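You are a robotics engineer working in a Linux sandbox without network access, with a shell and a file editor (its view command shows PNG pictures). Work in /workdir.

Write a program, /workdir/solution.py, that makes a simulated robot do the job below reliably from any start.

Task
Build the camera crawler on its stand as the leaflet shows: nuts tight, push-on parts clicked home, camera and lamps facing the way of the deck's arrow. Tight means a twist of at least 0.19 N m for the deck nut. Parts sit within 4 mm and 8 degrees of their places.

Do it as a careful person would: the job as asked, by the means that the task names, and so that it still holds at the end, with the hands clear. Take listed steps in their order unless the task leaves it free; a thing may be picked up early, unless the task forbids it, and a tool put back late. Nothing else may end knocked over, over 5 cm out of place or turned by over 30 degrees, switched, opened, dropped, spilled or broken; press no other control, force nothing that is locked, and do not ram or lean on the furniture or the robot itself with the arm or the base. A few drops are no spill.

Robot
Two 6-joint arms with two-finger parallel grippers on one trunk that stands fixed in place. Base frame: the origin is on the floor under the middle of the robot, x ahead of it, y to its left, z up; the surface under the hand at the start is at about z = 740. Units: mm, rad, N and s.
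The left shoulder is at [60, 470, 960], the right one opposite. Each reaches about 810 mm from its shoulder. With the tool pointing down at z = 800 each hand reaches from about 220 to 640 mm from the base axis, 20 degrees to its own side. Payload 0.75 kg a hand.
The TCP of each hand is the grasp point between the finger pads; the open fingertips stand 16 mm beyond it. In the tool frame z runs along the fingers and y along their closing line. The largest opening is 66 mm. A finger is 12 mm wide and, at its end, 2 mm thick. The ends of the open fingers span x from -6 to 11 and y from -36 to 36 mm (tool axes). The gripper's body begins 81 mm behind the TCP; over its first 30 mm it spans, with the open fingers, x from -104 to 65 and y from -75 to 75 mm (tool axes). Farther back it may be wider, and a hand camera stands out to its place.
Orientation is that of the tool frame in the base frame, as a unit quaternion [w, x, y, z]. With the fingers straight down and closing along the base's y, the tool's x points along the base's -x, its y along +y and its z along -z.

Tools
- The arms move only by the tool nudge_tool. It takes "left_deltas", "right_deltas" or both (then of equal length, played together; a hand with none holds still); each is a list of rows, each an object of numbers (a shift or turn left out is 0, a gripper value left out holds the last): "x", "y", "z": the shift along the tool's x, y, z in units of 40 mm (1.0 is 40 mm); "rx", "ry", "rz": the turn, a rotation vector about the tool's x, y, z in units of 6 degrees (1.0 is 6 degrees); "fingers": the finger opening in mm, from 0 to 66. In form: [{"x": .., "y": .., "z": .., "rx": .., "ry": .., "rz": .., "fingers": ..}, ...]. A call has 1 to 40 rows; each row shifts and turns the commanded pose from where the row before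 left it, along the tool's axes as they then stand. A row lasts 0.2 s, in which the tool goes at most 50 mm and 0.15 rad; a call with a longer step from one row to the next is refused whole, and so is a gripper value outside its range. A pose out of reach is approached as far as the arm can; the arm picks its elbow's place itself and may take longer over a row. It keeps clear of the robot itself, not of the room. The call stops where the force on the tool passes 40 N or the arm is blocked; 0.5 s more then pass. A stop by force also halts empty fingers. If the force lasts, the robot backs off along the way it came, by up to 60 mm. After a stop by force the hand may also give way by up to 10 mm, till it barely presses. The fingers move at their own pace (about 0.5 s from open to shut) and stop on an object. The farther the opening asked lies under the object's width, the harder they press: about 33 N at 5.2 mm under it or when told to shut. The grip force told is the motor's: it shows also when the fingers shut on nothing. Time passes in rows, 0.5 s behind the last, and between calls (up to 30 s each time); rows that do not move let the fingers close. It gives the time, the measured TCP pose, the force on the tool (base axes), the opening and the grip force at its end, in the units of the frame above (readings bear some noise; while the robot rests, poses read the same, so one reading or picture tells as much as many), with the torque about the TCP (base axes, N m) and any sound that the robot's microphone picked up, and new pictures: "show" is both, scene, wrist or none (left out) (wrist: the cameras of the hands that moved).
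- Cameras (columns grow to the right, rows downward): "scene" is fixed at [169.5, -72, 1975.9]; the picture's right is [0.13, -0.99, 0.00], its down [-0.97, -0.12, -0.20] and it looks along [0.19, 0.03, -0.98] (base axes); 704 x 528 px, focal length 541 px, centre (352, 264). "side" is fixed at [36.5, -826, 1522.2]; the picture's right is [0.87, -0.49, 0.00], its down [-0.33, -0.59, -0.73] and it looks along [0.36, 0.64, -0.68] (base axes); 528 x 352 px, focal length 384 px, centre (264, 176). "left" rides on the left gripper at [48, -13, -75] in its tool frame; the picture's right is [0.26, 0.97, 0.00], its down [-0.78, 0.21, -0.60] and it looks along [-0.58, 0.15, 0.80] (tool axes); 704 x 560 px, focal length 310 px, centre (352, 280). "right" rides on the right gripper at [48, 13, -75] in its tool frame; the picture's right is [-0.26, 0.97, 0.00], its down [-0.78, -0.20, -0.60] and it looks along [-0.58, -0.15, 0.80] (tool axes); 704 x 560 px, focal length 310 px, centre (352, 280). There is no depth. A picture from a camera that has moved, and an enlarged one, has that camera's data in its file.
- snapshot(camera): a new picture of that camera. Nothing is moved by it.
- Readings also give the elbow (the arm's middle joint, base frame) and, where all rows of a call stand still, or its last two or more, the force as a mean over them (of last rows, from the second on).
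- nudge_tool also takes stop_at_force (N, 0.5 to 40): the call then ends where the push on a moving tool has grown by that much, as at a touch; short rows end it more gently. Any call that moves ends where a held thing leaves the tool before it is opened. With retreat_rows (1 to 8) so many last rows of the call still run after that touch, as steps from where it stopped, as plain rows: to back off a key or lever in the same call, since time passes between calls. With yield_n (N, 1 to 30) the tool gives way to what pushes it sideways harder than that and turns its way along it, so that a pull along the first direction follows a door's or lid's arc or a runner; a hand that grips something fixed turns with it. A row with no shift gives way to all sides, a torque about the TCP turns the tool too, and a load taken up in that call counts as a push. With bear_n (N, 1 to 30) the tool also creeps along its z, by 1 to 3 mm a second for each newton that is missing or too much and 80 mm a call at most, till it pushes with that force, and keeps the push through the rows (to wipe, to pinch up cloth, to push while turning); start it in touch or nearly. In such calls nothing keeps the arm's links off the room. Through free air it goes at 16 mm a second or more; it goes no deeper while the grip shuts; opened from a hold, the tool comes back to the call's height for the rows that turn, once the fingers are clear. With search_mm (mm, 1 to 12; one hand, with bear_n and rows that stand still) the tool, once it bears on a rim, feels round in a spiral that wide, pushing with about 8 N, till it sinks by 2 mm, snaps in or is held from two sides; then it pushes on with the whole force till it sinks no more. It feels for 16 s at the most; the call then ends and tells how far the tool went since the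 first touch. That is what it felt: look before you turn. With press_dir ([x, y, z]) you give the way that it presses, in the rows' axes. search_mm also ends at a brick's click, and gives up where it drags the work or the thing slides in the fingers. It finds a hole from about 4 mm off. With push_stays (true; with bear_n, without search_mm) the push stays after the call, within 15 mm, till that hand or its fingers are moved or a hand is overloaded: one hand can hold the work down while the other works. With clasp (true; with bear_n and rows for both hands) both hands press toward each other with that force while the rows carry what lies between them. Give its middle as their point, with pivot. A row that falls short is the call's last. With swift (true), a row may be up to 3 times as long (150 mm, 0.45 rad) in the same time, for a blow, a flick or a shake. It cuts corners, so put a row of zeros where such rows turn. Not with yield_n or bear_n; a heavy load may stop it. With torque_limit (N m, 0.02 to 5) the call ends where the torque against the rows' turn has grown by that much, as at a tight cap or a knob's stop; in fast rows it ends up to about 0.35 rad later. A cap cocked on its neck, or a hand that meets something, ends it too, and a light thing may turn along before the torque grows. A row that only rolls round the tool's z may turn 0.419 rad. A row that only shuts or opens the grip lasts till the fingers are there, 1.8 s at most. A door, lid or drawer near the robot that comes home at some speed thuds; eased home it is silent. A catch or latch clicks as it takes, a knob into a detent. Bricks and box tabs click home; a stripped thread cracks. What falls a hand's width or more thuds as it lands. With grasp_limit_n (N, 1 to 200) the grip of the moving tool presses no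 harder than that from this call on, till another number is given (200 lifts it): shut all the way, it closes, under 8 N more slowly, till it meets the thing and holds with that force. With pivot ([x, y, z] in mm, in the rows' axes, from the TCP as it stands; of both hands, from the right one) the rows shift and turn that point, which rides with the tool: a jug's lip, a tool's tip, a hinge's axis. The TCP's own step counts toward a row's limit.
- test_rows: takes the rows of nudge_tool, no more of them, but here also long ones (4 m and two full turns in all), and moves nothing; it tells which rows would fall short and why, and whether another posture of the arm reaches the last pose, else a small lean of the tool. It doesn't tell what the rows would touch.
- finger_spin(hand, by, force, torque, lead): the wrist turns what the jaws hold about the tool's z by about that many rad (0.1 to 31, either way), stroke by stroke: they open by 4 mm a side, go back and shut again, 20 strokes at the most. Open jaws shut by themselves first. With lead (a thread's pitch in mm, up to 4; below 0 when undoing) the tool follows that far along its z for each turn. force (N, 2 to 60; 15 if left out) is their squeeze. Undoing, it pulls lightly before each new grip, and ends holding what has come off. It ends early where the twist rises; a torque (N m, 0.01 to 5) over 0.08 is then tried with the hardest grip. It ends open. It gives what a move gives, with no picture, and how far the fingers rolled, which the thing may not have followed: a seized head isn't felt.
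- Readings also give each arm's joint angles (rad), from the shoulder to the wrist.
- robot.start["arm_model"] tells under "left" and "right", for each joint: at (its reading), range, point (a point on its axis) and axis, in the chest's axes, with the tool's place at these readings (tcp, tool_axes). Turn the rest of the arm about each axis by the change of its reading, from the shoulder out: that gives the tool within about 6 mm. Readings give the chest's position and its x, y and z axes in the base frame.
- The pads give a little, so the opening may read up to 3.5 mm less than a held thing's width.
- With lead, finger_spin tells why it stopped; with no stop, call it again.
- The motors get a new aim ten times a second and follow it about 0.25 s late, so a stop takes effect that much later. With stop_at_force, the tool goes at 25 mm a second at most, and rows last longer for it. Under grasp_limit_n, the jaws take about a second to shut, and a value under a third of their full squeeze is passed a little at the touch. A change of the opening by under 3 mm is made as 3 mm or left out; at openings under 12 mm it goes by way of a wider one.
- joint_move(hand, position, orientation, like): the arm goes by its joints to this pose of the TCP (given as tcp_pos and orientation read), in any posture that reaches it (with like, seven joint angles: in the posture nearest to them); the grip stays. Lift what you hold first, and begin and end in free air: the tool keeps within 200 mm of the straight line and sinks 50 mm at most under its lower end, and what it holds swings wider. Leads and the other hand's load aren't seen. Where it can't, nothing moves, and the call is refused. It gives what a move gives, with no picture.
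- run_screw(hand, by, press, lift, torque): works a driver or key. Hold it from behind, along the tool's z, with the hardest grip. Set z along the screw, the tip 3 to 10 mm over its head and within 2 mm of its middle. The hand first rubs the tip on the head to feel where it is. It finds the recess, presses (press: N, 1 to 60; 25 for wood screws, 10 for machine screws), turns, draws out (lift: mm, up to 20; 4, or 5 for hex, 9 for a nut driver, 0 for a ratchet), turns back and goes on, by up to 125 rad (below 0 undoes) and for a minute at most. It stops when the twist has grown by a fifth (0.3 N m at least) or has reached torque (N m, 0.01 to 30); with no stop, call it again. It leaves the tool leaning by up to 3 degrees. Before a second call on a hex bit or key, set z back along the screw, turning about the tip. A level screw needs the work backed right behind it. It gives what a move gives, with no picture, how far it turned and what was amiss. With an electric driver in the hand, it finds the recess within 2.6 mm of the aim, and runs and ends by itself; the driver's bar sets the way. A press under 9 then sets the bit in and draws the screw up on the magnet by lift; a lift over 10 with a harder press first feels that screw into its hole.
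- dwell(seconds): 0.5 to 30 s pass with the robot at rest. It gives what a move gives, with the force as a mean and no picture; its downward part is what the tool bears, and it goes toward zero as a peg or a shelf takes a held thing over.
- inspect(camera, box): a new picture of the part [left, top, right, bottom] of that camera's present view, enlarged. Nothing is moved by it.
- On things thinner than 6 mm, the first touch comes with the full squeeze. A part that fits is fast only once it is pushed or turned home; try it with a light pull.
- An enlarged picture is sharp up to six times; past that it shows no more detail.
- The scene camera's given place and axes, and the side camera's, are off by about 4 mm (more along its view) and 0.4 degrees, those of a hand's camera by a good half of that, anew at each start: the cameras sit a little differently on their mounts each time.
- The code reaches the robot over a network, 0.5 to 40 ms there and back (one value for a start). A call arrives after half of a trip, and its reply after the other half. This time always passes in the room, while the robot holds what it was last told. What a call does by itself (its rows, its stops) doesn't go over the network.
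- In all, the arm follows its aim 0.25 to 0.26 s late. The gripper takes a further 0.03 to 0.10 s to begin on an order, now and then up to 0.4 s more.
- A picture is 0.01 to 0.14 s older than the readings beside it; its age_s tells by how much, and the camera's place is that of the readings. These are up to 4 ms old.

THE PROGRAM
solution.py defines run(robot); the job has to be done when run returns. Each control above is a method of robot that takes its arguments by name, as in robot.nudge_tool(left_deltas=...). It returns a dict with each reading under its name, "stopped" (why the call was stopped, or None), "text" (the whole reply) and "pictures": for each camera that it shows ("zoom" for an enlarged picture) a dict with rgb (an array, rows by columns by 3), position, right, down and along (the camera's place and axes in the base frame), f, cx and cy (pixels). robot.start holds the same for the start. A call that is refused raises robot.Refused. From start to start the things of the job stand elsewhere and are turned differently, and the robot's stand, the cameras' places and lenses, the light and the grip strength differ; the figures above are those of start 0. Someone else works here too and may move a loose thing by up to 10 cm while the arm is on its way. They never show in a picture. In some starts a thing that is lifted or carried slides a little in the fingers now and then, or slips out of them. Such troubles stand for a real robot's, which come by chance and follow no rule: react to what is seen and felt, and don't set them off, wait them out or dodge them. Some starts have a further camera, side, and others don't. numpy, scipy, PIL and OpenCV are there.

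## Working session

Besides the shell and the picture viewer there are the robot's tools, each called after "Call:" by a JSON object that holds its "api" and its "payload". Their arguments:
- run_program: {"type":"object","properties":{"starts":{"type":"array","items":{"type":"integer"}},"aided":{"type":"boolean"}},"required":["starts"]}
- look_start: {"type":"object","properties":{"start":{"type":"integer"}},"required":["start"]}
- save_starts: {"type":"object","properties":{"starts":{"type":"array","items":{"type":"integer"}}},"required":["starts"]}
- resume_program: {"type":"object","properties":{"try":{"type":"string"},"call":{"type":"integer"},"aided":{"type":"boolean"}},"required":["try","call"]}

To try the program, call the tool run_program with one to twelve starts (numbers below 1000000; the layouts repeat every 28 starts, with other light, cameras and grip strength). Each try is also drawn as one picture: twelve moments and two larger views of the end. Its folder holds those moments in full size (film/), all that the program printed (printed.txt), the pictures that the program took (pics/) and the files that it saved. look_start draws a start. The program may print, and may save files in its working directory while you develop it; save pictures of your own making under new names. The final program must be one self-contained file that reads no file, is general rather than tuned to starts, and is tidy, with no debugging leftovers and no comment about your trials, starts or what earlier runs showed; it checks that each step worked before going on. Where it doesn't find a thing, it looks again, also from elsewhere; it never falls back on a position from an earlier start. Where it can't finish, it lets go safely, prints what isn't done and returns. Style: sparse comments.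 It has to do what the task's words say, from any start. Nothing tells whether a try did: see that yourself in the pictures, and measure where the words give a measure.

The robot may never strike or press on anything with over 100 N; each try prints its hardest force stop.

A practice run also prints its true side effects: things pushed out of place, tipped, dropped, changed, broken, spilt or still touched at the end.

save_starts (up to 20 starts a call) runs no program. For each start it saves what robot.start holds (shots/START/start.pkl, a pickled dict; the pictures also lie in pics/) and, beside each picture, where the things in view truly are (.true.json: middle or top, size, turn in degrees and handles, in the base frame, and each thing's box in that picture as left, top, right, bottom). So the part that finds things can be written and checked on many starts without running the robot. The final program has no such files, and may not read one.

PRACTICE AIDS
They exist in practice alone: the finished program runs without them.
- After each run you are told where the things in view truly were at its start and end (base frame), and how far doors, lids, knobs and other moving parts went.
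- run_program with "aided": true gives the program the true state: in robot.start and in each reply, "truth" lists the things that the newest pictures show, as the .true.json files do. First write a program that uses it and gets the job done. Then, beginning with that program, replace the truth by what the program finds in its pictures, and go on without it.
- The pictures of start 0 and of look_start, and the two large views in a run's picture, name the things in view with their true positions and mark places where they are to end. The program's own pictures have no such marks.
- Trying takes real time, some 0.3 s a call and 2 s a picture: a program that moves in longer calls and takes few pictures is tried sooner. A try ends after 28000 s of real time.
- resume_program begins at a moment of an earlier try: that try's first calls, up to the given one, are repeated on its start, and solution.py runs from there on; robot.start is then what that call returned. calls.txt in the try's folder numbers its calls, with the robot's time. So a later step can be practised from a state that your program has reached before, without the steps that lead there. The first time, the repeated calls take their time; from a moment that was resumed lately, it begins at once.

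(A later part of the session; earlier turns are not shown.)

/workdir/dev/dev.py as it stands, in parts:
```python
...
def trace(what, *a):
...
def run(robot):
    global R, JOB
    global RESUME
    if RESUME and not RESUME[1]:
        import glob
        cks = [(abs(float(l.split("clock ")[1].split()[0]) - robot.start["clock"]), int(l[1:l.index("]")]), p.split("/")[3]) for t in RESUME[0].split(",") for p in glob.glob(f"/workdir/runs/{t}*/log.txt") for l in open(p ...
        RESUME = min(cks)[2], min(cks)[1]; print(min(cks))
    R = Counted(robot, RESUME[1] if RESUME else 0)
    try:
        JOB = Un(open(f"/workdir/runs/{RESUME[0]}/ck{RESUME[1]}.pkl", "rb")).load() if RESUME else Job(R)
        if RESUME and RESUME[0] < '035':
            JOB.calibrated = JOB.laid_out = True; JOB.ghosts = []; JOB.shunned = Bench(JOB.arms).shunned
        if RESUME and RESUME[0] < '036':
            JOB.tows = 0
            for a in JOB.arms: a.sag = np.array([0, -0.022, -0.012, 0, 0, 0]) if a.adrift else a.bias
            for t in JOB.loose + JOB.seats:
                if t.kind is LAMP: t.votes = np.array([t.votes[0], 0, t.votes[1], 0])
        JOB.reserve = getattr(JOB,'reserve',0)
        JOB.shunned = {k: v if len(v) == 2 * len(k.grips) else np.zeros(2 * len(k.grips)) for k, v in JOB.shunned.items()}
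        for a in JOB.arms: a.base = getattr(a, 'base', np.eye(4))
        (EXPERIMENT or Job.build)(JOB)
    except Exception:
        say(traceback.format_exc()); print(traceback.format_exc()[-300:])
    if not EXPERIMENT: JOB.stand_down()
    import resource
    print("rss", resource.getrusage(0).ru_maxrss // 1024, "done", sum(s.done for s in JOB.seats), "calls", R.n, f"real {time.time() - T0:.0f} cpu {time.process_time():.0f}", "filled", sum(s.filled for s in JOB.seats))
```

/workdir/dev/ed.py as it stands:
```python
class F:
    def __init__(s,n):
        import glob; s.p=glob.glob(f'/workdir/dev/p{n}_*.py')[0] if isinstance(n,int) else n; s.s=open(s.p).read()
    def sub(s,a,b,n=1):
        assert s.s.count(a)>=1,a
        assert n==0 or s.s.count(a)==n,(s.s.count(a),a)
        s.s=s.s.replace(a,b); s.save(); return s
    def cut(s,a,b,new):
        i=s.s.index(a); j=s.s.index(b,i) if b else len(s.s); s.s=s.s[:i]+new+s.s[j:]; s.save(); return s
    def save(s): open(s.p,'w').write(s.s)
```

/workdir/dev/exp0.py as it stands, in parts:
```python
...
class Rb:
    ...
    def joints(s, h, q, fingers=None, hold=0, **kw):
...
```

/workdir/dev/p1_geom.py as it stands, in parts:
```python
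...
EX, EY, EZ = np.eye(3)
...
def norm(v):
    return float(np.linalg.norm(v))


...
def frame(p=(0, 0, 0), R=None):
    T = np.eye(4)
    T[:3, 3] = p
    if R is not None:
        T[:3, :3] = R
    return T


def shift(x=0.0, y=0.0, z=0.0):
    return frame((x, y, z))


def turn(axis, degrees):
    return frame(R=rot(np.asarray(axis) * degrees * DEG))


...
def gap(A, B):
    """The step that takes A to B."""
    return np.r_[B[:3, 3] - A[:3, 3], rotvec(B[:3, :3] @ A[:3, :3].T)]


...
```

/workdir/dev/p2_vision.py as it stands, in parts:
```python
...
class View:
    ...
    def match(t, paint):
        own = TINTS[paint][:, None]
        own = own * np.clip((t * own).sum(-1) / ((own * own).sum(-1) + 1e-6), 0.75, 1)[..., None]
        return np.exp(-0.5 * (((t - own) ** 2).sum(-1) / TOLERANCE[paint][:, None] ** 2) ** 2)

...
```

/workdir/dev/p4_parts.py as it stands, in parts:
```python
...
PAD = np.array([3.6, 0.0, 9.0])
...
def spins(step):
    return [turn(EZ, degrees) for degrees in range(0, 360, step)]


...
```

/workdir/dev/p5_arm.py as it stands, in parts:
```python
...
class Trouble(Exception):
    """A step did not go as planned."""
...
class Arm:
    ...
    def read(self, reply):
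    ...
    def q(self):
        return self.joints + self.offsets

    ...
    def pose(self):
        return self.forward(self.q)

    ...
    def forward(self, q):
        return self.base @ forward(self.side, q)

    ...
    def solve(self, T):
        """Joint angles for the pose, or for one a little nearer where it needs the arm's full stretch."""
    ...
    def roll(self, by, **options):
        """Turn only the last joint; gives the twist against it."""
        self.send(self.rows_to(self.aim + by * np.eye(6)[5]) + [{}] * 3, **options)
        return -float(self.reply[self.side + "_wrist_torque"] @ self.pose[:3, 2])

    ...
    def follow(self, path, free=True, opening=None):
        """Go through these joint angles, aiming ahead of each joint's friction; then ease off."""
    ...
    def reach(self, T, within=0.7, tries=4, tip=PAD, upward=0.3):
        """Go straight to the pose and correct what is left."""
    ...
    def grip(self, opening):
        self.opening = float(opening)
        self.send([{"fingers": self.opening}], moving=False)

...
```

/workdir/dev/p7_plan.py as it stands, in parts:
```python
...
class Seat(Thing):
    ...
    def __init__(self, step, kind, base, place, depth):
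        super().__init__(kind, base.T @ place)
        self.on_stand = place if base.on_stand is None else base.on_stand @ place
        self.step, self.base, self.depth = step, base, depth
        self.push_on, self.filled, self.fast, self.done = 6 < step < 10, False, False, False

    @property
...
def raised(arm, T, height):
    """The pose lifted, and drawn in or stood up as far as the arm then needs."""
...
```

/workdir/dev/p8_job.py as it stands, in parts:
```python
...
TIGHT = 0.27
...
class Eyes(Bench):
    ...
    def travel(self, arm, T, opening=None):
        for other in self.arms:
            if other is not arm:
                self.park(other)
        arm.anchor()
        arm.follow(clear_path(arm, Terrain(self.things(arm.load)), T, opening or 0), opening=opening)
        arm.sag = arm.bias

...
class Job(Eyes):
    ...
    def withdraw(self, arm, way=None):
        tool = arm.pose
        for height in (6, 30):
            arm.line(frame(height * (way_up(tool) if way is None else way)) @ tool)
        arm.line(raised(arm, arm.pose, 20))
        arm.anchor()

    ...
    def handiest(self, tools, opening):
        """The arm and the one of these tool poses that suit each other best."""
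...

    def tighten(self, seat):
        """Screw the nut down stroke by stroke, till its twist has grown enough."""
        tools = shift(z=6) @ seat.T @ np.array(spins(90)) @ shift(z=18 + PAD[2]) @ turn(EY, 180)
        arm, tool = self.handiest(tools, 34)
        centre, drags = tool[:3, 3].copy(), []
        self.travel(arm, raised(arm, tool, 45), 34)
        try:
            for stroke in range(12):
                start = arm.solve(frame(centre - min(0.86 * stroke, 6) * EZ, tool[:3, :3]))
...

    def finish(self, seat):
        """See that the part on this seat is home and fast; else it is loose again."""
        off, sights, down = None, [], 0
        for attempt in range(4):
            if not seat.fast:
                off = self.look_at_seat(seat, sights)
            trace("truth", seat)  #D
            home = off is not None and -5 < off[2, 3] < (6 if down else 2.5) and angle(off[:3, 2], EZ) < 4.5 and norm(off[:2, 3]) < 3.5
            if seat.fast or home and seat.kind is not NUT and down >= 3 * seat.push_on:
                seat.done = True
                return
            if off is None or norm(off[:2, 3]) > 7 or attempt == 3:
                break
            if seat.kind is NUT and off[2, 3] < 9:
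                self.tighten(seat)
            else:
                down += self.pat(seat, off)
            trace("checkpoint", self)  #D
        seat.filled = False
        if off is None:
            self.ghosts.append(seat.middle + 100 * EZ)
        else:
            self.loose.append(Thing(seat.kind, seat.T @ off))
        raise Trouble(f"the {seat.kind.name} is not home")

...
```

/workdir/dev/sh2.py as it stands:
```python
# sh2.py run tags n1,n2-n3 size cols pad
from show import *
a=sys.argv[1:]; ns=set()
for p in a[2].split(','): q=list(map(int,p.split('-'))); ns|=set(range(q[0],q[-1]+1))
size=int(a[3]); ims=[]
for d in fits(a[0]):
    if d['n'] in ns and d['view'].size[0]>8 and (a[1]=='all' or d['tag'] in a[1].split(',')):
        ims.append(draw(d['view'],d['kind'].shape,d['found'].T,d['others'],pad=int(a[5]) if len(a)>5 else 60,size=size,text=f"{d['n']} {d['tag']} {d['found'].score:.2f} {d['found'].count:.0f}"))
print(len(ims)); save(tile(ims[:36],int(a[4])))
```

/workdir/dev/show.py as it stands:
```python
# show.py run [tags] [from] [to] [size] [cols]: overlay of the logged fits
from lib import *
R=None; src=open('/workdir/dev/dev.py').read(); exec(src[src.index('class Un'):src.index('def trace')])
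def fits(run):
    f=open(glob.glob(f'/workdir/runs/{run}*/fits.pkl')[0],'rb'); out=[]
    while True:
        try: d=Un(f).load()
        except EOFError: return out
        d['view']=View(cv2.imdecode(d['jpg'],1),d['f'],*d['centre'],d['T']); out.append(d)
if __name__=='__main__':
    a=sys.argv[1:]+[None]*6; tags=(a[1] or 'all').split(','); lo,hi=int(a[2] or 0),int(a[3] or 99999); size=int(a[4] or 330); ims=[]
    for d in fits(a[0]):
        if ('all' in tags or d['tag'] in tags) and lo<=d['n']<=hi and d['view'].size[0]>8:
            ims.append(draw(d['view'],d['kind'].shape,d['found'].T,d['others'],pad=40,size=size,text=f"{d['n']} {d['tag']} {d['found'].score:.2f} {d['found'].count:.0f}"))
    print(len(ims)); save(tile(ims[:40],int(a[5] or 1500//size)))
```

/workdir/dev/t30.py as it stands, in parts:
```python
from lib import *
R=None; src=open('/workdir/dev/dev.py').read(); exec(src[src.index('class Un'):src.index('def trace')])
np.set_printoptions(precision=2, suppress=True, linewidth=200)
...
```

View /workdir/runs/045_start1026/film.png

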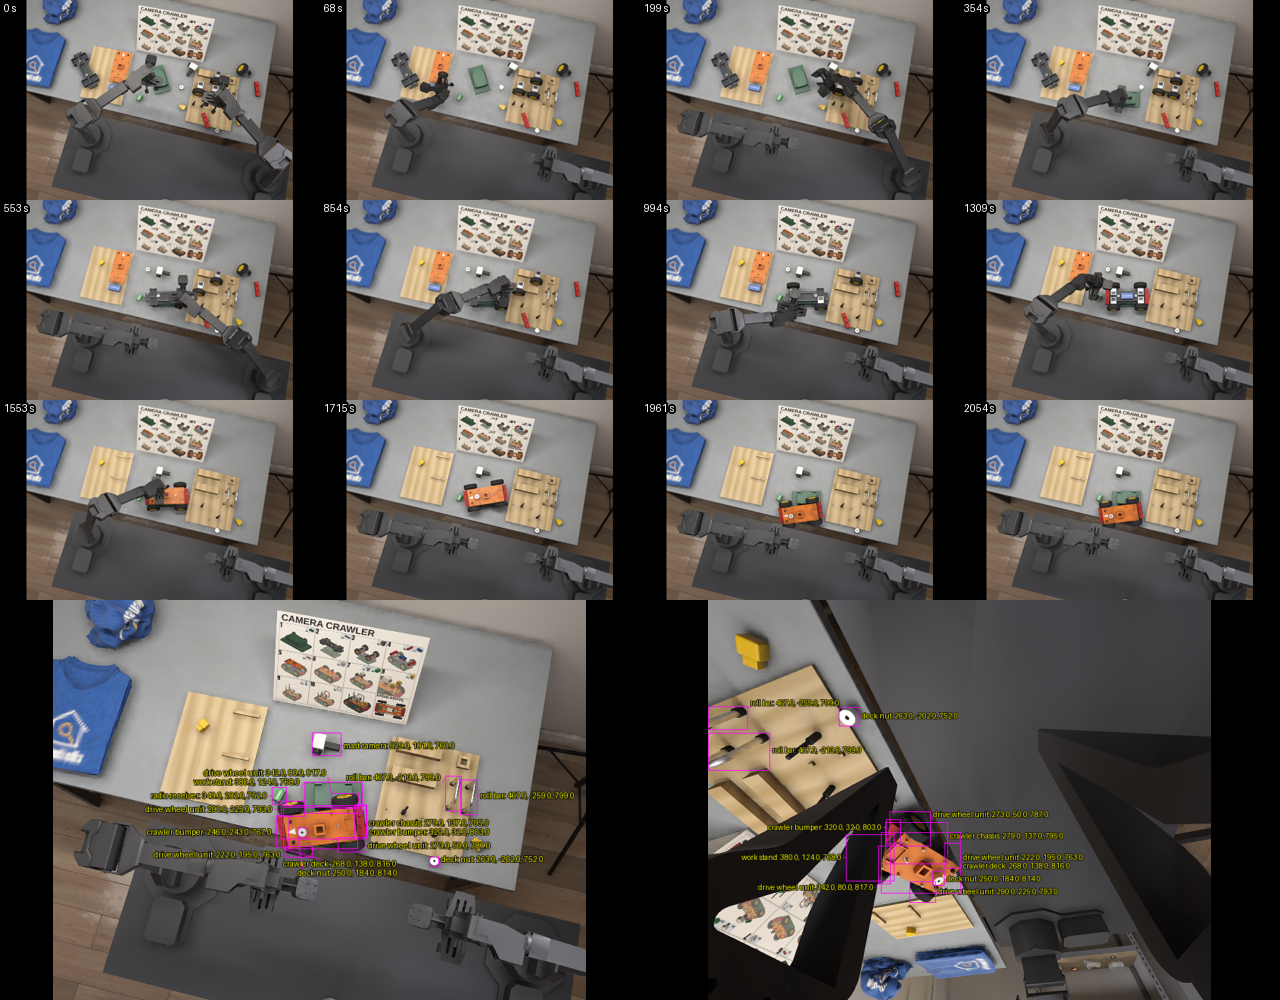

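```bash
cd /workdir/dev; cat > t67.py <<'EOF'
import glob,re,sys
import numpy as np
for p in sorted(glob.glob('/workdir/runs/04[0-9]_*/log.txt')+glob.glob('/workdir/runs/03[7-9]_*/log.txt')):
    L=open(p).read().split('\n'); seq=[]; out=[]
    for l in L:
        if 'say roll' in l:
            m=re.match(r'\[(\d+)\] say roll (\S+) (\S+) (\S+) (\S+) \[(.*)\] (\S+)',l); 
            if m: seq.append((int(m[1]),float(m[2]),float(m[3]),float(m[4]),float(m[5]),np.array(m[6].split(),float),m[7]=='True'))
        elif seq and ('CHECKP' in l or 'TROUBLE' in l): out.append(seq); seq=[]
    for s in out:
        k=next((i for i in range(len(s)) if s[i][6] and i>12),len(s)-4)
        base=np.median([x[2] for x in s[:k]]); sd=np.std([x[2] for x in s[:k]])
        print(p.split('/')[3][:3],p.split('/')[3][-4:],len(s),f'base {base:.2f} sd {sd:.2f} w {s[0][4]}',' '.join(f"{x[1]:.2f}:{x[2]:.2f}{'*' if x[6] else ''}({np.linalg.norm((x[5]-s[max(k-1,0)][5])[:2]):.1f})" for x in s[k:][-9:]))
EOF
python t67.py | cut -c1-230; grep -h "finger_force" ../runs/045_start1026/calls.txt | head -3; head -c 600 ../runs/045_start1026/calls.txt
```

```text
037 1008 33 base 0.13 sd 0.03 w 23.8 2.75:-0.09*(0.6) -2.71:-0.35*(1.0) -2.69:0.25(0.6) -2.64:0.34(0.6) -2.59:0.40(0.8)
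037 1008 32 base 0.15 sd 0.03 w 22.3 2.52:-0.19*(0.3) 2.54:0.32(0.3) 2.59:0.32(0.5) 2.64:0.40(0.8) 2.69:0.48(1.2)
037 1009 32 base 0.08 sd 0.03 w 23.3 2.51:-0.32*(0.7) 2.53:0.28(0.7) 2.58:0.26(1.1) 2.63:0.35(1.1) 2.67:0.36(1.5)
037 1009 34 base 0.11 sd 0.03 w 23.8 -2.62:-0.41*(0.7) -2.61:0.19(0.7) -2.42:-0.33*(0.4) -2.40:0.28(0.4) -2.35:0.37(0.5) -2.31:0.40(0.3)
037 1010 31 base 0.13 sd 0.02 w 22.1 2.41:-0.32*(0.2) 2.43:0.30(0.2) 2.48:0.33(0.3) 2.53:0.41(0.5)
037 1010 32 base 0.14 sd 0.03 w 22.1 2.39:-0.19*(0.3) 2.41:0.31(0.6) 2.46:0.32(1.1) 2.51:0.37(1.1) 2.56:0.47(1.1)
037 1011 34 base 0.11 sd 0.04 w 23.8 2.59:-0.29*(1.0) 2.61:0.22(0.9) 2.65:0.24(0.8) -2.72:-0.22*(1.2) -2.69:0.31(1.0) -2.66:0.41(1.0)
037 1014 33 base 0.11 sd 0.04 w 23.8 -2.72:-0.31*(0.6) -2.69:0.22(0.4) -2.64:0.32(0.5) -2.59:0.37(0.3) -2.55:0.39(0.4)
040 1015 34 base 0.14 sd 0.02 w 22.0 2.58:-0.30*(0.2) 2.60:0.24(0.3) 2.65:0.33(0.2) 2.69:0.38(0.2) -2.74:-0.10*(1.8) -2.71:0.28(1.6) -2.66:0.43(2.0)
040 1015 33 base 0.11 sd 0.03 w 23.6 2.62:-0.27*(0.8) 2.64:0.33(0.9) 2.68:0.33(1.0) -2.72:-0.10*(2.4) -2.69:0.38(2.3) -2.65:0.45(2.4)
040 1016 34 base 0.10 sd 0.03 w 23.8 2.65:-0.31*(1.0) 2.67:0.35(1.0) -2.73:-0.27*(1.6) -2.70:0.35(1.7) -2.65:0.32(1.7) -2.61:0.43(1.7)
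040 1016 33 base 0.11 sd 0.03 w 22.1 2.42:-0.22*(0.9) 2.44:0.20(0.6) 2.50:0.36(0.6) 2.54:0.36(0.6) 2.59:0.36(0.8) 2.64:0.43(1.1)
040 1019 40 base 0.11 sd 0.05 w 23.8 2.61:-0.31*(0.5) 2.63:0.34(0.4) 2.67:0.36(0.4)
040 1019 32 base 0.13 sd 0.03 w 23.8 2.74:-0.07*(0.7) -2.71:-0.35*(1.0) -2.69:0.29(1.0) -2.64:0.36(0.8) -2.59:0.42(0.8)
040 1020 31 base 0.13 sd 0.02 w 23.8 2.01:-0.27*(0.5) 2.03:0.30(0.9) 2.08:0.35(0.9) 2.13:0.44(1.1)
040 1021 32 base 0.11 sd 0.03 w 22.0 2.26:-0.31*(0.6) 2.28:0.36(0.6) 2.33:0.33(0.7) 2.38:0.35(0.8) 2.42:0.40(0.9)
040 1021 31 base 0.12 sd 0.02 w 22.0 2.25:-0.19*(0.6) 2.28:0.33(1.1) 2.32:0.36(1.2) 2.37:0.40(1.3)
045 1022 31 base 0.15 sd 0.05 w 22.2 2.41:-0.19*(1.2) 2.43:0.32(1.2) 2.48:0.40(1.2) 2.53:0.44(1.4)
045 1022 34 base 0.16 sd 0.04 w 23.1 2.17:-0.22*(0.7) 2.19:0.33(0.9) 2.24:0.39(1.4) 2.29:0.41(1.8) 2.34:0.36(2.3) 2.39:0.40(2.8) 2.44:0.46(3.3)
045 1025 39 base 0.12 sd 0.03 w 23.9 2.32:0.24(0.3) 2.37:0.29(0.5) 2.42:0.18(0.3) 2.75:0.23(0.4) -2.70:-0.43*(1.2) -2.68:0.29(1.0) -2.63:0.31(0.6) -2.58:0.38(0.7) -2.53:0.41(0.7)
045 1025 32 base 0.12 sd 0.02 w 23.9 2.67:-0.22*(0.5) -2.72:-0.20*(1.1) -2.69:0.25(1.0) -2.64:0.36(1.2) -2.60:0.43(0.9)
045 1026 42 base 0.13 sd 0.04 w 22.1 -2.54:0.35(4.0) -2.50:0.31(4.7) -2.44:0.18(5.5) -1.90:-0.01*(18.1) -1.86:0.15(18.1) -0.48:0.14(19.9) 0.90:0.16(23.4) 2.28:0.14(24.0) 2.75:0.09(19.7)
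045 1027 32 base 0.09 sd 0.03 w 23.7 2.73:-0.17*(0.5) -2.68:-0.37*(1.8) -2.65:0.22(1.5) -2.62:0.32(1.7) -2.57:0.44(1.7)
045 1027 32 base 0.09 sd 0.02 w 22.1 2.33:-0.29*(1.0) 2.36:0.29(0.8) 2.41:0.31(1.4) 2.45:0.35(1.4) 2.50:0.38(1.8)
045 1028 31 base 0.09 sd 0.03 w 23.9 2.67:-0.26*(0.4) -2.71:-0.26*(1.5) -2.69:0.31(1.2) -2.64:0.39(1.2)
045 1028 36 base 0.14 sd 0.03 w 22.1 -2.51:-0.34*(0.4) -2.49:0.25(0.4) -2.44:0.28(0.1) -2.39:0.34(0.2) -2.35:0.35(0.1) -2.29:0.38(0.2) -2.25:0.38(0.6) -2.19:0.45(0.8)
1 3.7 s nudge_tool
2 7.1 s nudge_tool
3 7.1 s snapshot
4 7.2 s inspect
5 7.2 s inspect
6 7.2 s inspect
7 7.3 s inspect
8 7.3 s inspect
9 7.3 s inspect
10 7.4 s inspect
11 7.4 s inspect
12 7.5 s inspect
13 28.5 s nudge_tool
14 28.5 s snapshot
15 33.6 s nudge_tool
16 33.7 s snapshot
17 42.4 s nudge_tool
18 44.1 s nudge_tool
19 44.1 s snapshot
20 52.7 s nudge_tool
21 52.7 s snapshot
22 61.4 s nudge_tool
23 61.5 s snapshot
24 68.4 s nudge_tool
25 68.5 s snapshot
26 77.3 s nudge_tool
27 79.8 s nudge_tool
28 79.9 s snapshot
29 84.0 s nudge_tool
30 84.0 s snapshot
31 93.0 s nudge_tool
32 94.1 s nudge
```

```bash
cd /workdir/dev; cat > e1.py <<'EOF'
from ed import F
f=F(8)
f.cut('''    def tighten(self, seat):''','''    def finish(self, seat):''','''    def stroke(self, arm, drags):
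        """Turn the pinched nut as far as the wrist goes, by small steps once its twist grows beyond the drags of free turning.
        Gives the most twist that it has stood, and the hand's places while it turned freely."""
        places, rises, origin = [arm.pose[:3, 3]], [], None
        while arm.q[5] < 2.65 and arm.width > 20:
            near = origin is not None
            twist = arm.roll(0.05 if near else min(1.38, 2.75 - arm.q[5]), torque_limit=0.4 if near else 0.12)
            rises.append(twist - np.median(drags or [min(twist, 0.15)]))
            trace("say", "roll", arm.q[5], twist, rises[-1], arm.width, arm.pose[:3, 3] - places[0], arm.reply["stopped"] is not None)  #D
            if rises[-1] > TIGHT:
                return rises[-1], places
            if near and norm((arm.pose[:3, 3] - origin)[:2]) > 1.6:
                return np.mean(sorted(rises)[-3:]), places
            if max(rises[-2:]) > 0.08 or arm.reply["stopped"]:
                origin = origin if near else arm.pose[:3, 3]
            else:
                origin = None
                drags.append(twist)
                places.append(arm.pose[:3, 3])
        return 0.0, places

    def tighten(self, seat):
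        """Screw the nut down stroke by stroke, till it is tight or the fingers keep slipping on it at twist enough."""
        tools = shift(z=6) @ seat.T @ np.array(spins(90)) @ shift(z=18 + PAD[2]) @ turn(EY, 180)
        arm, tool = self.handiest(tools, 34)
        centre, drags, twists = tool[:3, 3].copy(), [], [0.0]
        self.travel(arm, raised(arm, tool, 45), 34)
        try:
            for stroke in range(13):
                start = arm.solve(frame(centre - min(0.86 * stroke, 6) * EZ, tool[:3, :3]))
                start[5] = -2.75
                arm.follow([np.r_[arm.q[:5], start[5]]])
                if not stroke:
                    arm.reach(raised(arm, arm.forward(start), 22), 1.0, 2, PAD * EZ)
                arm.reach(arm.forward(start), 0.7, 3, PAD * EZ)
                arm.grip(0)
                if not 20 < arm.width < 27:
                    raise Trouble("the nut is not between the fingers")
                twist, places = self.stroke(arm, drags)
                twists = sorted(twists + [twist])
                seat.threaded |= twist > 0.12
                if twists[-1] > TIGHT or twists[-2] > TIGHT - 0.06:
                    seat.fast = True
                    return
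                if len(places) == 5:
                    centre[:2] = np.mean(places, 0)[:2]
                arm.follow([arm.q], free=False)
                arm.grip(34)
        finally:
            arm.follow([arm.q], free=False)
            arm.grip(34)
            self.withdraw(arm)

''')
f.sub('''        seat.filled = False
        if off is None:''','''        if seat.threaded:
            raise Trouble("a deck nut can't be made tight")
        seat.filled = False
        if off is None:''')
f=F(7)
f.sub('''        self.push_on, self.filled, self.fast, self.done = 6 < step < 10, False, False, False
''','''        self.push_on, self.filled, self.threaded, self.fast, self.done = 6 < step < 10, False, False, False, False
''')
f=F('/workdir/dev/dev.py')
f.sub('''        for a in JOB.arms: a.base =''','''        for x in JOB.seats: x.threaded = getattr(x, 'threaded', False)
        for a in JOB.arms: a.base =''')
EOF
python e1.py; grep "^\[" ../runs/045_start1025/log.txt | awk -F'[][]' '$2>135 && $2<345' | grep -v "fit stays\|calibrate\|CHECKP\|survey" | cut -c1-230 | head -60; grep TROUBLE ../runs/045_start1025/log.txt | cut -c1-150
```

```text
[144] fit look wheel unit 0.63 169 [ 0.3 -1.  -2.3 -0.7 -0.5 -0.5] at [298.2 -58.1 767.9] [ 0.5  0.   0.  -0.5]
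[152] pinch 33.30 34.00 [-0.2  0.4 -0.2  0.1  0.2  0.3]
[155] fit held wheel unit 0.47 98 [-0.1 -0.2 -0.5  0.5  0.3 -0.2] at [295.1 -57.8 816.8] [ 1.5  0.   0.  -0.5]
[156] fit heldfar wheel unit 0.40 97 [-0.3 -0.1 -0.4  0.2  0.8 -0.3] at [295.1 -58.  816.7] [ 1.5  0.   0.  -0.5]
[156] fit heldfar wheel unit 0.47 100 [ 0.2 -1.3 -0.4  5.4  1.2 -1.8] at [294.2 -57.1 816.6] [ 1.5  0.   0.  -0.5]
[158] fit held wheel unit 0.44 98 [ 0.2 -0.2 -0.1  0.5  0.1 -0.1] at [355.2 440.5 800.7] [ 1.5  0.   0.  -0.5]
[159]   lower 18 [ 1.1 -3.2  4.2 -0.7 -0.6 -0.2] [-1.8  0.1  5.9]
[161] TEXT nudge_tool stopped in row 3 (left hand): the force on the tool passed its limit at 42 N  CMD=MEAS
[161] TROUBLE the left arm was stopped: stopped in row 3 (left hand): the force on the tool passed its limit at 42 N (the readings are from after the stop); the commanded pose is now the measured one @ ['advance', 'place_stand', '
[163] fit held wheel unit 0.41 96 [ 0.7 -0.2  0.7  0.6  4.3  0.5] at [361.9 444.9 817.5] [ 1.5  0.   0.  -0.5]
[164] fit heldfar wheel unit 0.39 96 [ 0.7 -0.2  0.6  0.6  4.2  0.5] at [361.8 444.9 817.5] [ 1.5  0.   0.  -0.5]
[164] fit heldfar wheel unit 0.45 94 [ 0.9 -1.   0.   3.9  3.9 -0.5] at [362.6 444.6 818.1] [ 1.5  0.   0.  -0.5]
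[165] say anchor [ 0.6  0.7 -0.3  0.2  0.  -0.2] [ 3. -6. -4.  8. -0. -3.]
[167] fit held wheel unit 0.43 92 [ 0.1 -0.2 -0.6  0.2 -1.  -0.1] at [590.  633.6 778.3] [ 1.5  0.   0.  -0.5]
[188] fit look wheel unit 0.59 258 [ 4.  -2.5 -4.2 -6.8 -1.3 -2.7] at [502.4 -27.  760.8] [0.5 0.  0.  0. ]
[190] fit look wheel unit 0.62 254 [-0.8 -0.6 -0.2 -2.4  0.8 -1.3] at [501.6 -27.5 760.6] [1.5 0.  0.  0. ]
[199] pinch 33.80 34.00 [-0.1 -0.5 -2.  -0.1  0.1 -0.4]
[202] fit held wheel unit 0.56 177 [-2.  -0.1 -2.6 -1.8  1.2 -0.1] at [501.1 -23.9 807. ] [2.5 0.  0.  0. ]
[204] fit held wheel unit 0.52 177 [ 0.1  0.2  0.  -0.8  0.1  0. ] at [670.5 490.1 794.6] [2.5 0.  0.  0. ]
[215] fit look mast camera 0.74 156 [-1.2 -0.7  0.   0.   0.1 -0.3] at [ 377.9 -239.6  769. ] 
[223] pinch 59.00 60 [ 0.1  0.3 -0.2  0.2 -0.1 -0.2]
[226] fit held mast camera 0.70 132 [-0.8 -0.1 -0.3 -0.5  0.3 -0.2] at [ 376.6 -241.   825.7] 
[228] fit held mast camera 0.72 134 [ 0.1  0.   0.1 -0.1  0.1 -0. ] at [275.5 111.  781.4] 
[238] fit look mast camera 0.73 178 [-1.   0.6 -0.4  0.1  0.3 -0. ] at [269.  113.6 759.6] 
[246] pinch 59.00 60 [ 0.9 -0.5  1.  -0.1 -0.2  0. ]
[249] fit held mast camera 0.85 134 [-0.1 -0.   0.1  0.1  0.4 -0. ] at [269.2 112.8 812.8] 
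[251] fit held mast camera 0.88 133 [-1.   0.1  0.9  0.1 -1.3  0.2] at [794.2 615.8 786.6] 
[261] fit look lamp 0.79 103 [ 0.8 -0.6  0.2 -0.1 -0.2 -0.1] at [ 639.4 -126.   751.9] [ 0.4 -0.9 -0.  -0.2]
[263] fit look lamp 0.67 106 [-0.9 -0.5 -0.4  0.   0.4  0.8] at [ 638.5 -126.4  751.5] [ 0.4 -3.9 -0.2 -1.9]
[265] fit look lamp 0.79 102 [ 1.2 -0.3  0.4  0.  -0.3 -0.4] at [ 639.7 -126.7  751.9] [ 0.4 -6.  -1.8 -2.4]
[271]   lower 18 [-1.  -0.7  4.8  0.1  0.2 -0.3] [-13.5  -8.3   1.2]
[272]   lower 18 [ 1.9  0.9  5.8  0.1 -0.5  0.2] [-16.8 -10.6   2.5]
[272] TROUBLE the hand met something @ ['advance', 'place_stand', 'lay_out', 'put_aside', 'take', 'pinch', 'lower'] 
[288] fit look lamp 0.68 106 [-1.   1.4 -0.2  0.   0.1  0.4] at [ 638.7 -125.3  751.8] [ 0.4 -9.2 -2.  -4.3]
[295]   lower 0 [ 4.3  1.7 13.3  0.6 -1.3  0.1] [-2.7 -0.3  2. ]
[296]   lower 0 [ 1.7  2.9  8.9  0.6 -0.4  0. ] [ 5.9  3.3 -0.1]
[296] TROUBLE the hand met something @ ['advance', 'place_stand', 'lay_out', 'put_aside', 'take', 'pinch', 'lower'] 
[312] fit look stand 0.35 282 [-0.2 -0.5  0.7 -0.   0.2  0. ] at [528.8 129.3 740.3] 
[321] pinch 7.30 7.20 [ 0.   0.1 -0.2  0.1 -0.2 -0. ]
[322]   drag [-10.4  -0.7  -0.7   0.   -0.4  -1.9] [19.8 -0.3  3.8] 7.30 10.32 [-76.  -2.  18. -36.  11.  -7.]
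[323] fit tow stand 0.38 135 [ 0.4 -0.8 -0.4  0.1  0.2 -1.1] at [519.9 126.7 740. ] 
[324]   drag [-14.2  -2.4   0.1   0.2  -0.3  -1.4] [ 9.2  9.4 -0.2] 7.30 14.77 [-80.  -4.  24. -40.   8.  -5.]
[325] fit tow stand 0.37 136 [ 0.1 -0.2 -0.2  0.   0.3 -0.2] at [506.9 122.7 739.8] 
[326]   drag [-14.8  -2.3   0.1   0.2  -0.   -1.5] [10.4  8.2 -0.7] 7.30 14.93 [-83.  -5.  26. -41.   6.  -6.]
[327] fit tow stand 0.36 137 [-0.2  0.  -0.2 -0.   0.2 -0.1] at [493.1 119.1 739.8] 
[328]   drag [-17.   -2.1  -0.2  -0.1  -0.1  -1.7] [11.5  8.4  0.4] 7.30 17.15 [-86.  -2.  19. -42.  11. -10.]
[329] fit tow stand 0.35 137 [ 0.2  0.2 -0.1 -0.   0.2 -0.1] at [477.4 115.6 739.9] 
[330]   drag [-15.3  -3.4  -0.1   0.1  -0.2  -0.8] [ 7.8 10.6 -0.2] 7.30 15.50 [-89.  -2.  20. -44.  11.  -9.]
[331] fit tow stand 0.35 137 [ 0.1  0.8 -0.2 -0.   0.2  0.3] at [462.9 111.8 739.8] 
[332]   drag [-15.9  -4.4   0.    0.    0.   -0.8] [14.8  4.9  1.1] 7.30 16.08 [-92.  -4.  22. -44.   9.  -8.]
[333] fit tow stand 0.34 136 [ 0.1  1.  -0.2  0.   0.2  0.3] at [447.8 107.5 739.8] 
[334]   drag [-16.4  -4.9  -0.1   0.4  -0.1  -0.7] [17.1  2.5  1.9] 7.30 16.66 [-91.  -4.  23. -47.   7.  -5.]
[335] fit tow stand 0.34 136 [ 0.2  1.6 -0.2  0.   0.2  0.3] at [432.1 103.4 739.8] 
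[336]   drag [-17.   -5.7   0.4   0.    0.1  -0.6] [15.1  6.4  1.2] 7.30 17.22 [-91.  -3.  22. -46.   6.  -4.]
[337] fit tow stand 0.35 137 [ 0.9  1.3 -0.2  0.1  0.3 -0.1] at [416.5  98.2 739.8] 
[338]   drag [-16.3  -5.3   0.    0.2  -0.2  -0.4] [16.5  2.   3.4] 7.30 16.02 [-91.  -3.  21. -49.   6.  -0.]
[339] fit tow stand 0.34 139 [ 0.8  1.8 -0.2  0.1  0.3  0. ] at [401.4  94.1 739.8] 
[340]   drag [-16.4  -6.   -0.1   0.3   0.1  -0.3] [14.3  6.5  1. ] 7.30 16.13 [-92.  -4.  22. -49.   3.   1.]
[341] fit tow stand 0.34 139 [ 1.   2.2 -0.2  0.   0.2  0.1] at [386.2  89.8 739.8] 
[342]   drag [-15.5  -6.8  -0.1  -0.    0.   -0.1] [16.1  3.6  2.9] 7.30 15.24 [-94.  -3.  22. -49.   3.  -1.]
[161] TROUBLE the left arm was stopped: stopped in row 3 (left hand): the force on the tool passed its limit at 42 N (the readings are from after the 
[272] TROUBLE the hand met something @ ['advance', 'place_stand', 'lay_out', 'put_aside', 'take', 'pinch', 'lower'] 
[296] TROUBLE the hand met something @ ['advance', 'place_stand', 'lay_out', 'put_aside', 'take', 'pinch', 'lower'] 
[547] TROUBLE the battery is not where it was @ ['advance', 'fit_next', 'take', 'approach'] 
[564] TROUBLE the battery is not where it was @ ['advance', 'fit_next', 'take', 'approach'] 
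```

```bash
cd /workdir/dev; python - <<'EOF'
from ed import F
f=F(8)
f.sub('trace("lower", height, gap(frame(height * up) @ tool, arm.pose), arm.force)','trace("lower", height, gap(frame(height * up) @ tool, arm.pose), (arm.force, arm.side, arm.joints.round(2), arm.pose[:3, 3].round(), (arm.bias * 1e3).round()))')
EOF
grep "^\[" ../runs/045_start1025/log.txt | grep "survey\|battery" | cut -c1-700 | sed 's/\.0//g' | head -14; python sh2.py 045_start1025 held,look 158,163,265,288,545-565 420 3 150
```

```text
[11] survey [('leaf', [728, 125, 871]), ('part', [449, -207, 756]), ('boar', [447, 417, 749]), ('stan', [535, 118, 768]), ('deck', [516, 309, 767]), ('chas', [391, 568, 777]), ('batt', [816, 777, 754]), ('rece', [300, 246, 752]), ('bump', [360, -439, 750]), ('bump', [337, -323, 759]), ('whee', [484, -201, 786]), ('whee', [309, -54, 773]), ('whee', [657, -344, 768]), ('whee', [518, -43, 771]), ('lamp', [662, -136, 752]), ('lamp', [353, 66, 752]), ('mast', [343, -253, 769]), ('roll', [471, -321, 798]), ('roll', [471, -275, 798]), ('ante', [387, -98, 793]), ('ante', [387, -1
[186] fit stays battery 0.21 115 [-0.   0.2  0.1  1.9 -0.3 -0.1] at [811.  793.7 753.6] [ 0.  -0.5]
[186] survey [('leaf', [721, 137, 873]), ('part', [443, -195, 756]), ('boar', [441, 430, 749]), ('stan', [529, 130, 768]), ('deck', [509, 322, 768]), ('chas', [384, 582, 777]), ('rece', [294, 257, 752]), ('bump', [355, -426, 750]), ('bump', [332, -311, 759]), ('whee', [478, -189, 786]), ('whee', [586, 624, 768]), ('whee', [651, -331, 768]), ('whee', [511, -31, 772]), ('lamp', [657, -123, 752]), ('lamp', [514, 444, 767]), ('mast', [338, -242, 769]), ('roll', [466, -309, 798]), ('roll', [466, -263, 798]), ('ante', [382, -87, 793]), ('ante', [382, -137, 793]), ('deck', [550,
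[286] fit stays battery 0.19 99 [ 0.5 -0.4  0.2  0.7  0.8 -0.8] at [812.8 797.3 757.7] [ 0.  -0.4]
[286] survey [('leaf', [721, 137, 873]), ('part', [443, -195, 756]), ('boar', [441, 430, 749]), ('stan', [529, 130, 768]), ('deck', [509, 322, 768]), ('chas', [384, 582, 777]), ('rece', [294, 257, 752]), ('bump', [355, -426, 750]), ('bump', [332, -311, 759]), ('whee', [478, -189, 786]), ('whee', [586, 624, 768]), ('whee', [651, -331, 768]), ('whee', [682, 480, 768]), ('lamp', [658, -125, 752]), ('lamp', [514, 444, 767]), ('mast', [766, 588, 760]), ('roll', [466, -309, 798]), ('roll', [466, -263, 798]), ('ante', [382, -87, 793]), ('ante', [382, -137, 793]), ('deck', [550, 
[310] fit stays battery 0.25 99 [ 0.2  1.7  0.8  0.9  0.8 -1.2] at [831.1 795.9 754.3] [0. 0.]
[310] survey [('leaf', [721, 137, 873]), ('part', [443, -195, 756]), ('boar', [441, 430, 749]), ('stan', [529, 130, 768]), ('deck', [509, 322, 768]), ('chas', [384, 582, 777]), ('rece', [294, 257, 752]), ('bump', [355, -426, 750]), ('bump', [332, -311, 759]), ('whee', [478, -189, 786]), ('whee', [586, 624, 768]), ('whee', [651, -331, 768]), ('whee', [682, 480, 768]), ('lamp', [657, -123, 752]), ('lamp', [514, 444, 767]), ('mast', [766, 588, 760]), ('roll', [466, -309, 798]), ('roll', [466, -263, 798]), ('ante', [382, -87, 793]), ('ante', [382, -137, 793]), ('deck', [550, 
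[547] fit look battery 0.15 171 [ 4.  -0.5 -0.  -0.   0.  -0.4] at [833.3 793.7 753.5] [0. 0.]
[547] TROUBLE the battery is not where it was @ ['advance', 'fit_next', 'take', 'approach'] 
[561] survey [('leaf', [721, 137, 873]), ('part', [443, -195, 756]), ('boar', [441, 430, 749]), ('stan', [333, 74, 768]), ('deck', [509, 322, 768]), ('rece', [294, 257, 752]), ('bump', [355, -426, 750]), ('bump', [332, -311, 759]), ('lamp', [657, -123, 752]), ('lamp', [514, 444, 767]), ('mast', [766, 588, 760]), ('roll', [466, -309, 798]), ('roll', [466, -263, 798]), ('ante', [382, -87, 793]), ('ante', [382, -137, 793]), ('deck', [550, 504, 762]), ('deck', [431, -78, 763]), ('batt', [781, 806, 754])]
[564] fit look battery 07 182 [-3.4 -3.3  3.6  6.7 -1.5 -5.9] at [777.9 802.9 757.1] [ 0.  -0.3]
[564] TROUBLE the battery is not where it was @ ['advance', 'fit_next', 'take', 'approach'] 
[579] survey [('leaf', [721, 137, 873]), ('part', [443, -195, 756]), ('boar', [441, 430, 749]), ('stan', [333, 74, 768]), ('deck', [509, 322, 768]), ('rece', [294, 257, 752]), ('bump', [355, -426, 750]), ('bump', [332, -311, 759]), ('lamp', [657, -123, 752]), ('lamp', [514, 444, 767]), ('mast', [766, 588, 760]), ('roll', [466, -309, 798]), ('roll', [466, -263, 798]), ('ante', [382, -87, 793]), ('ante', [382, -137, 793]), ('deck', [550, 504, 762]), ('deck', [431, -78, 763]), ('batt', [371, 361, 763])]
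[581] fit look battery 0.84 175 [ 0.1 -0.2  0.2  0.  -0.1 -0.5] at [370.9 360.5 762.7] [0.6 0. ]
6
```

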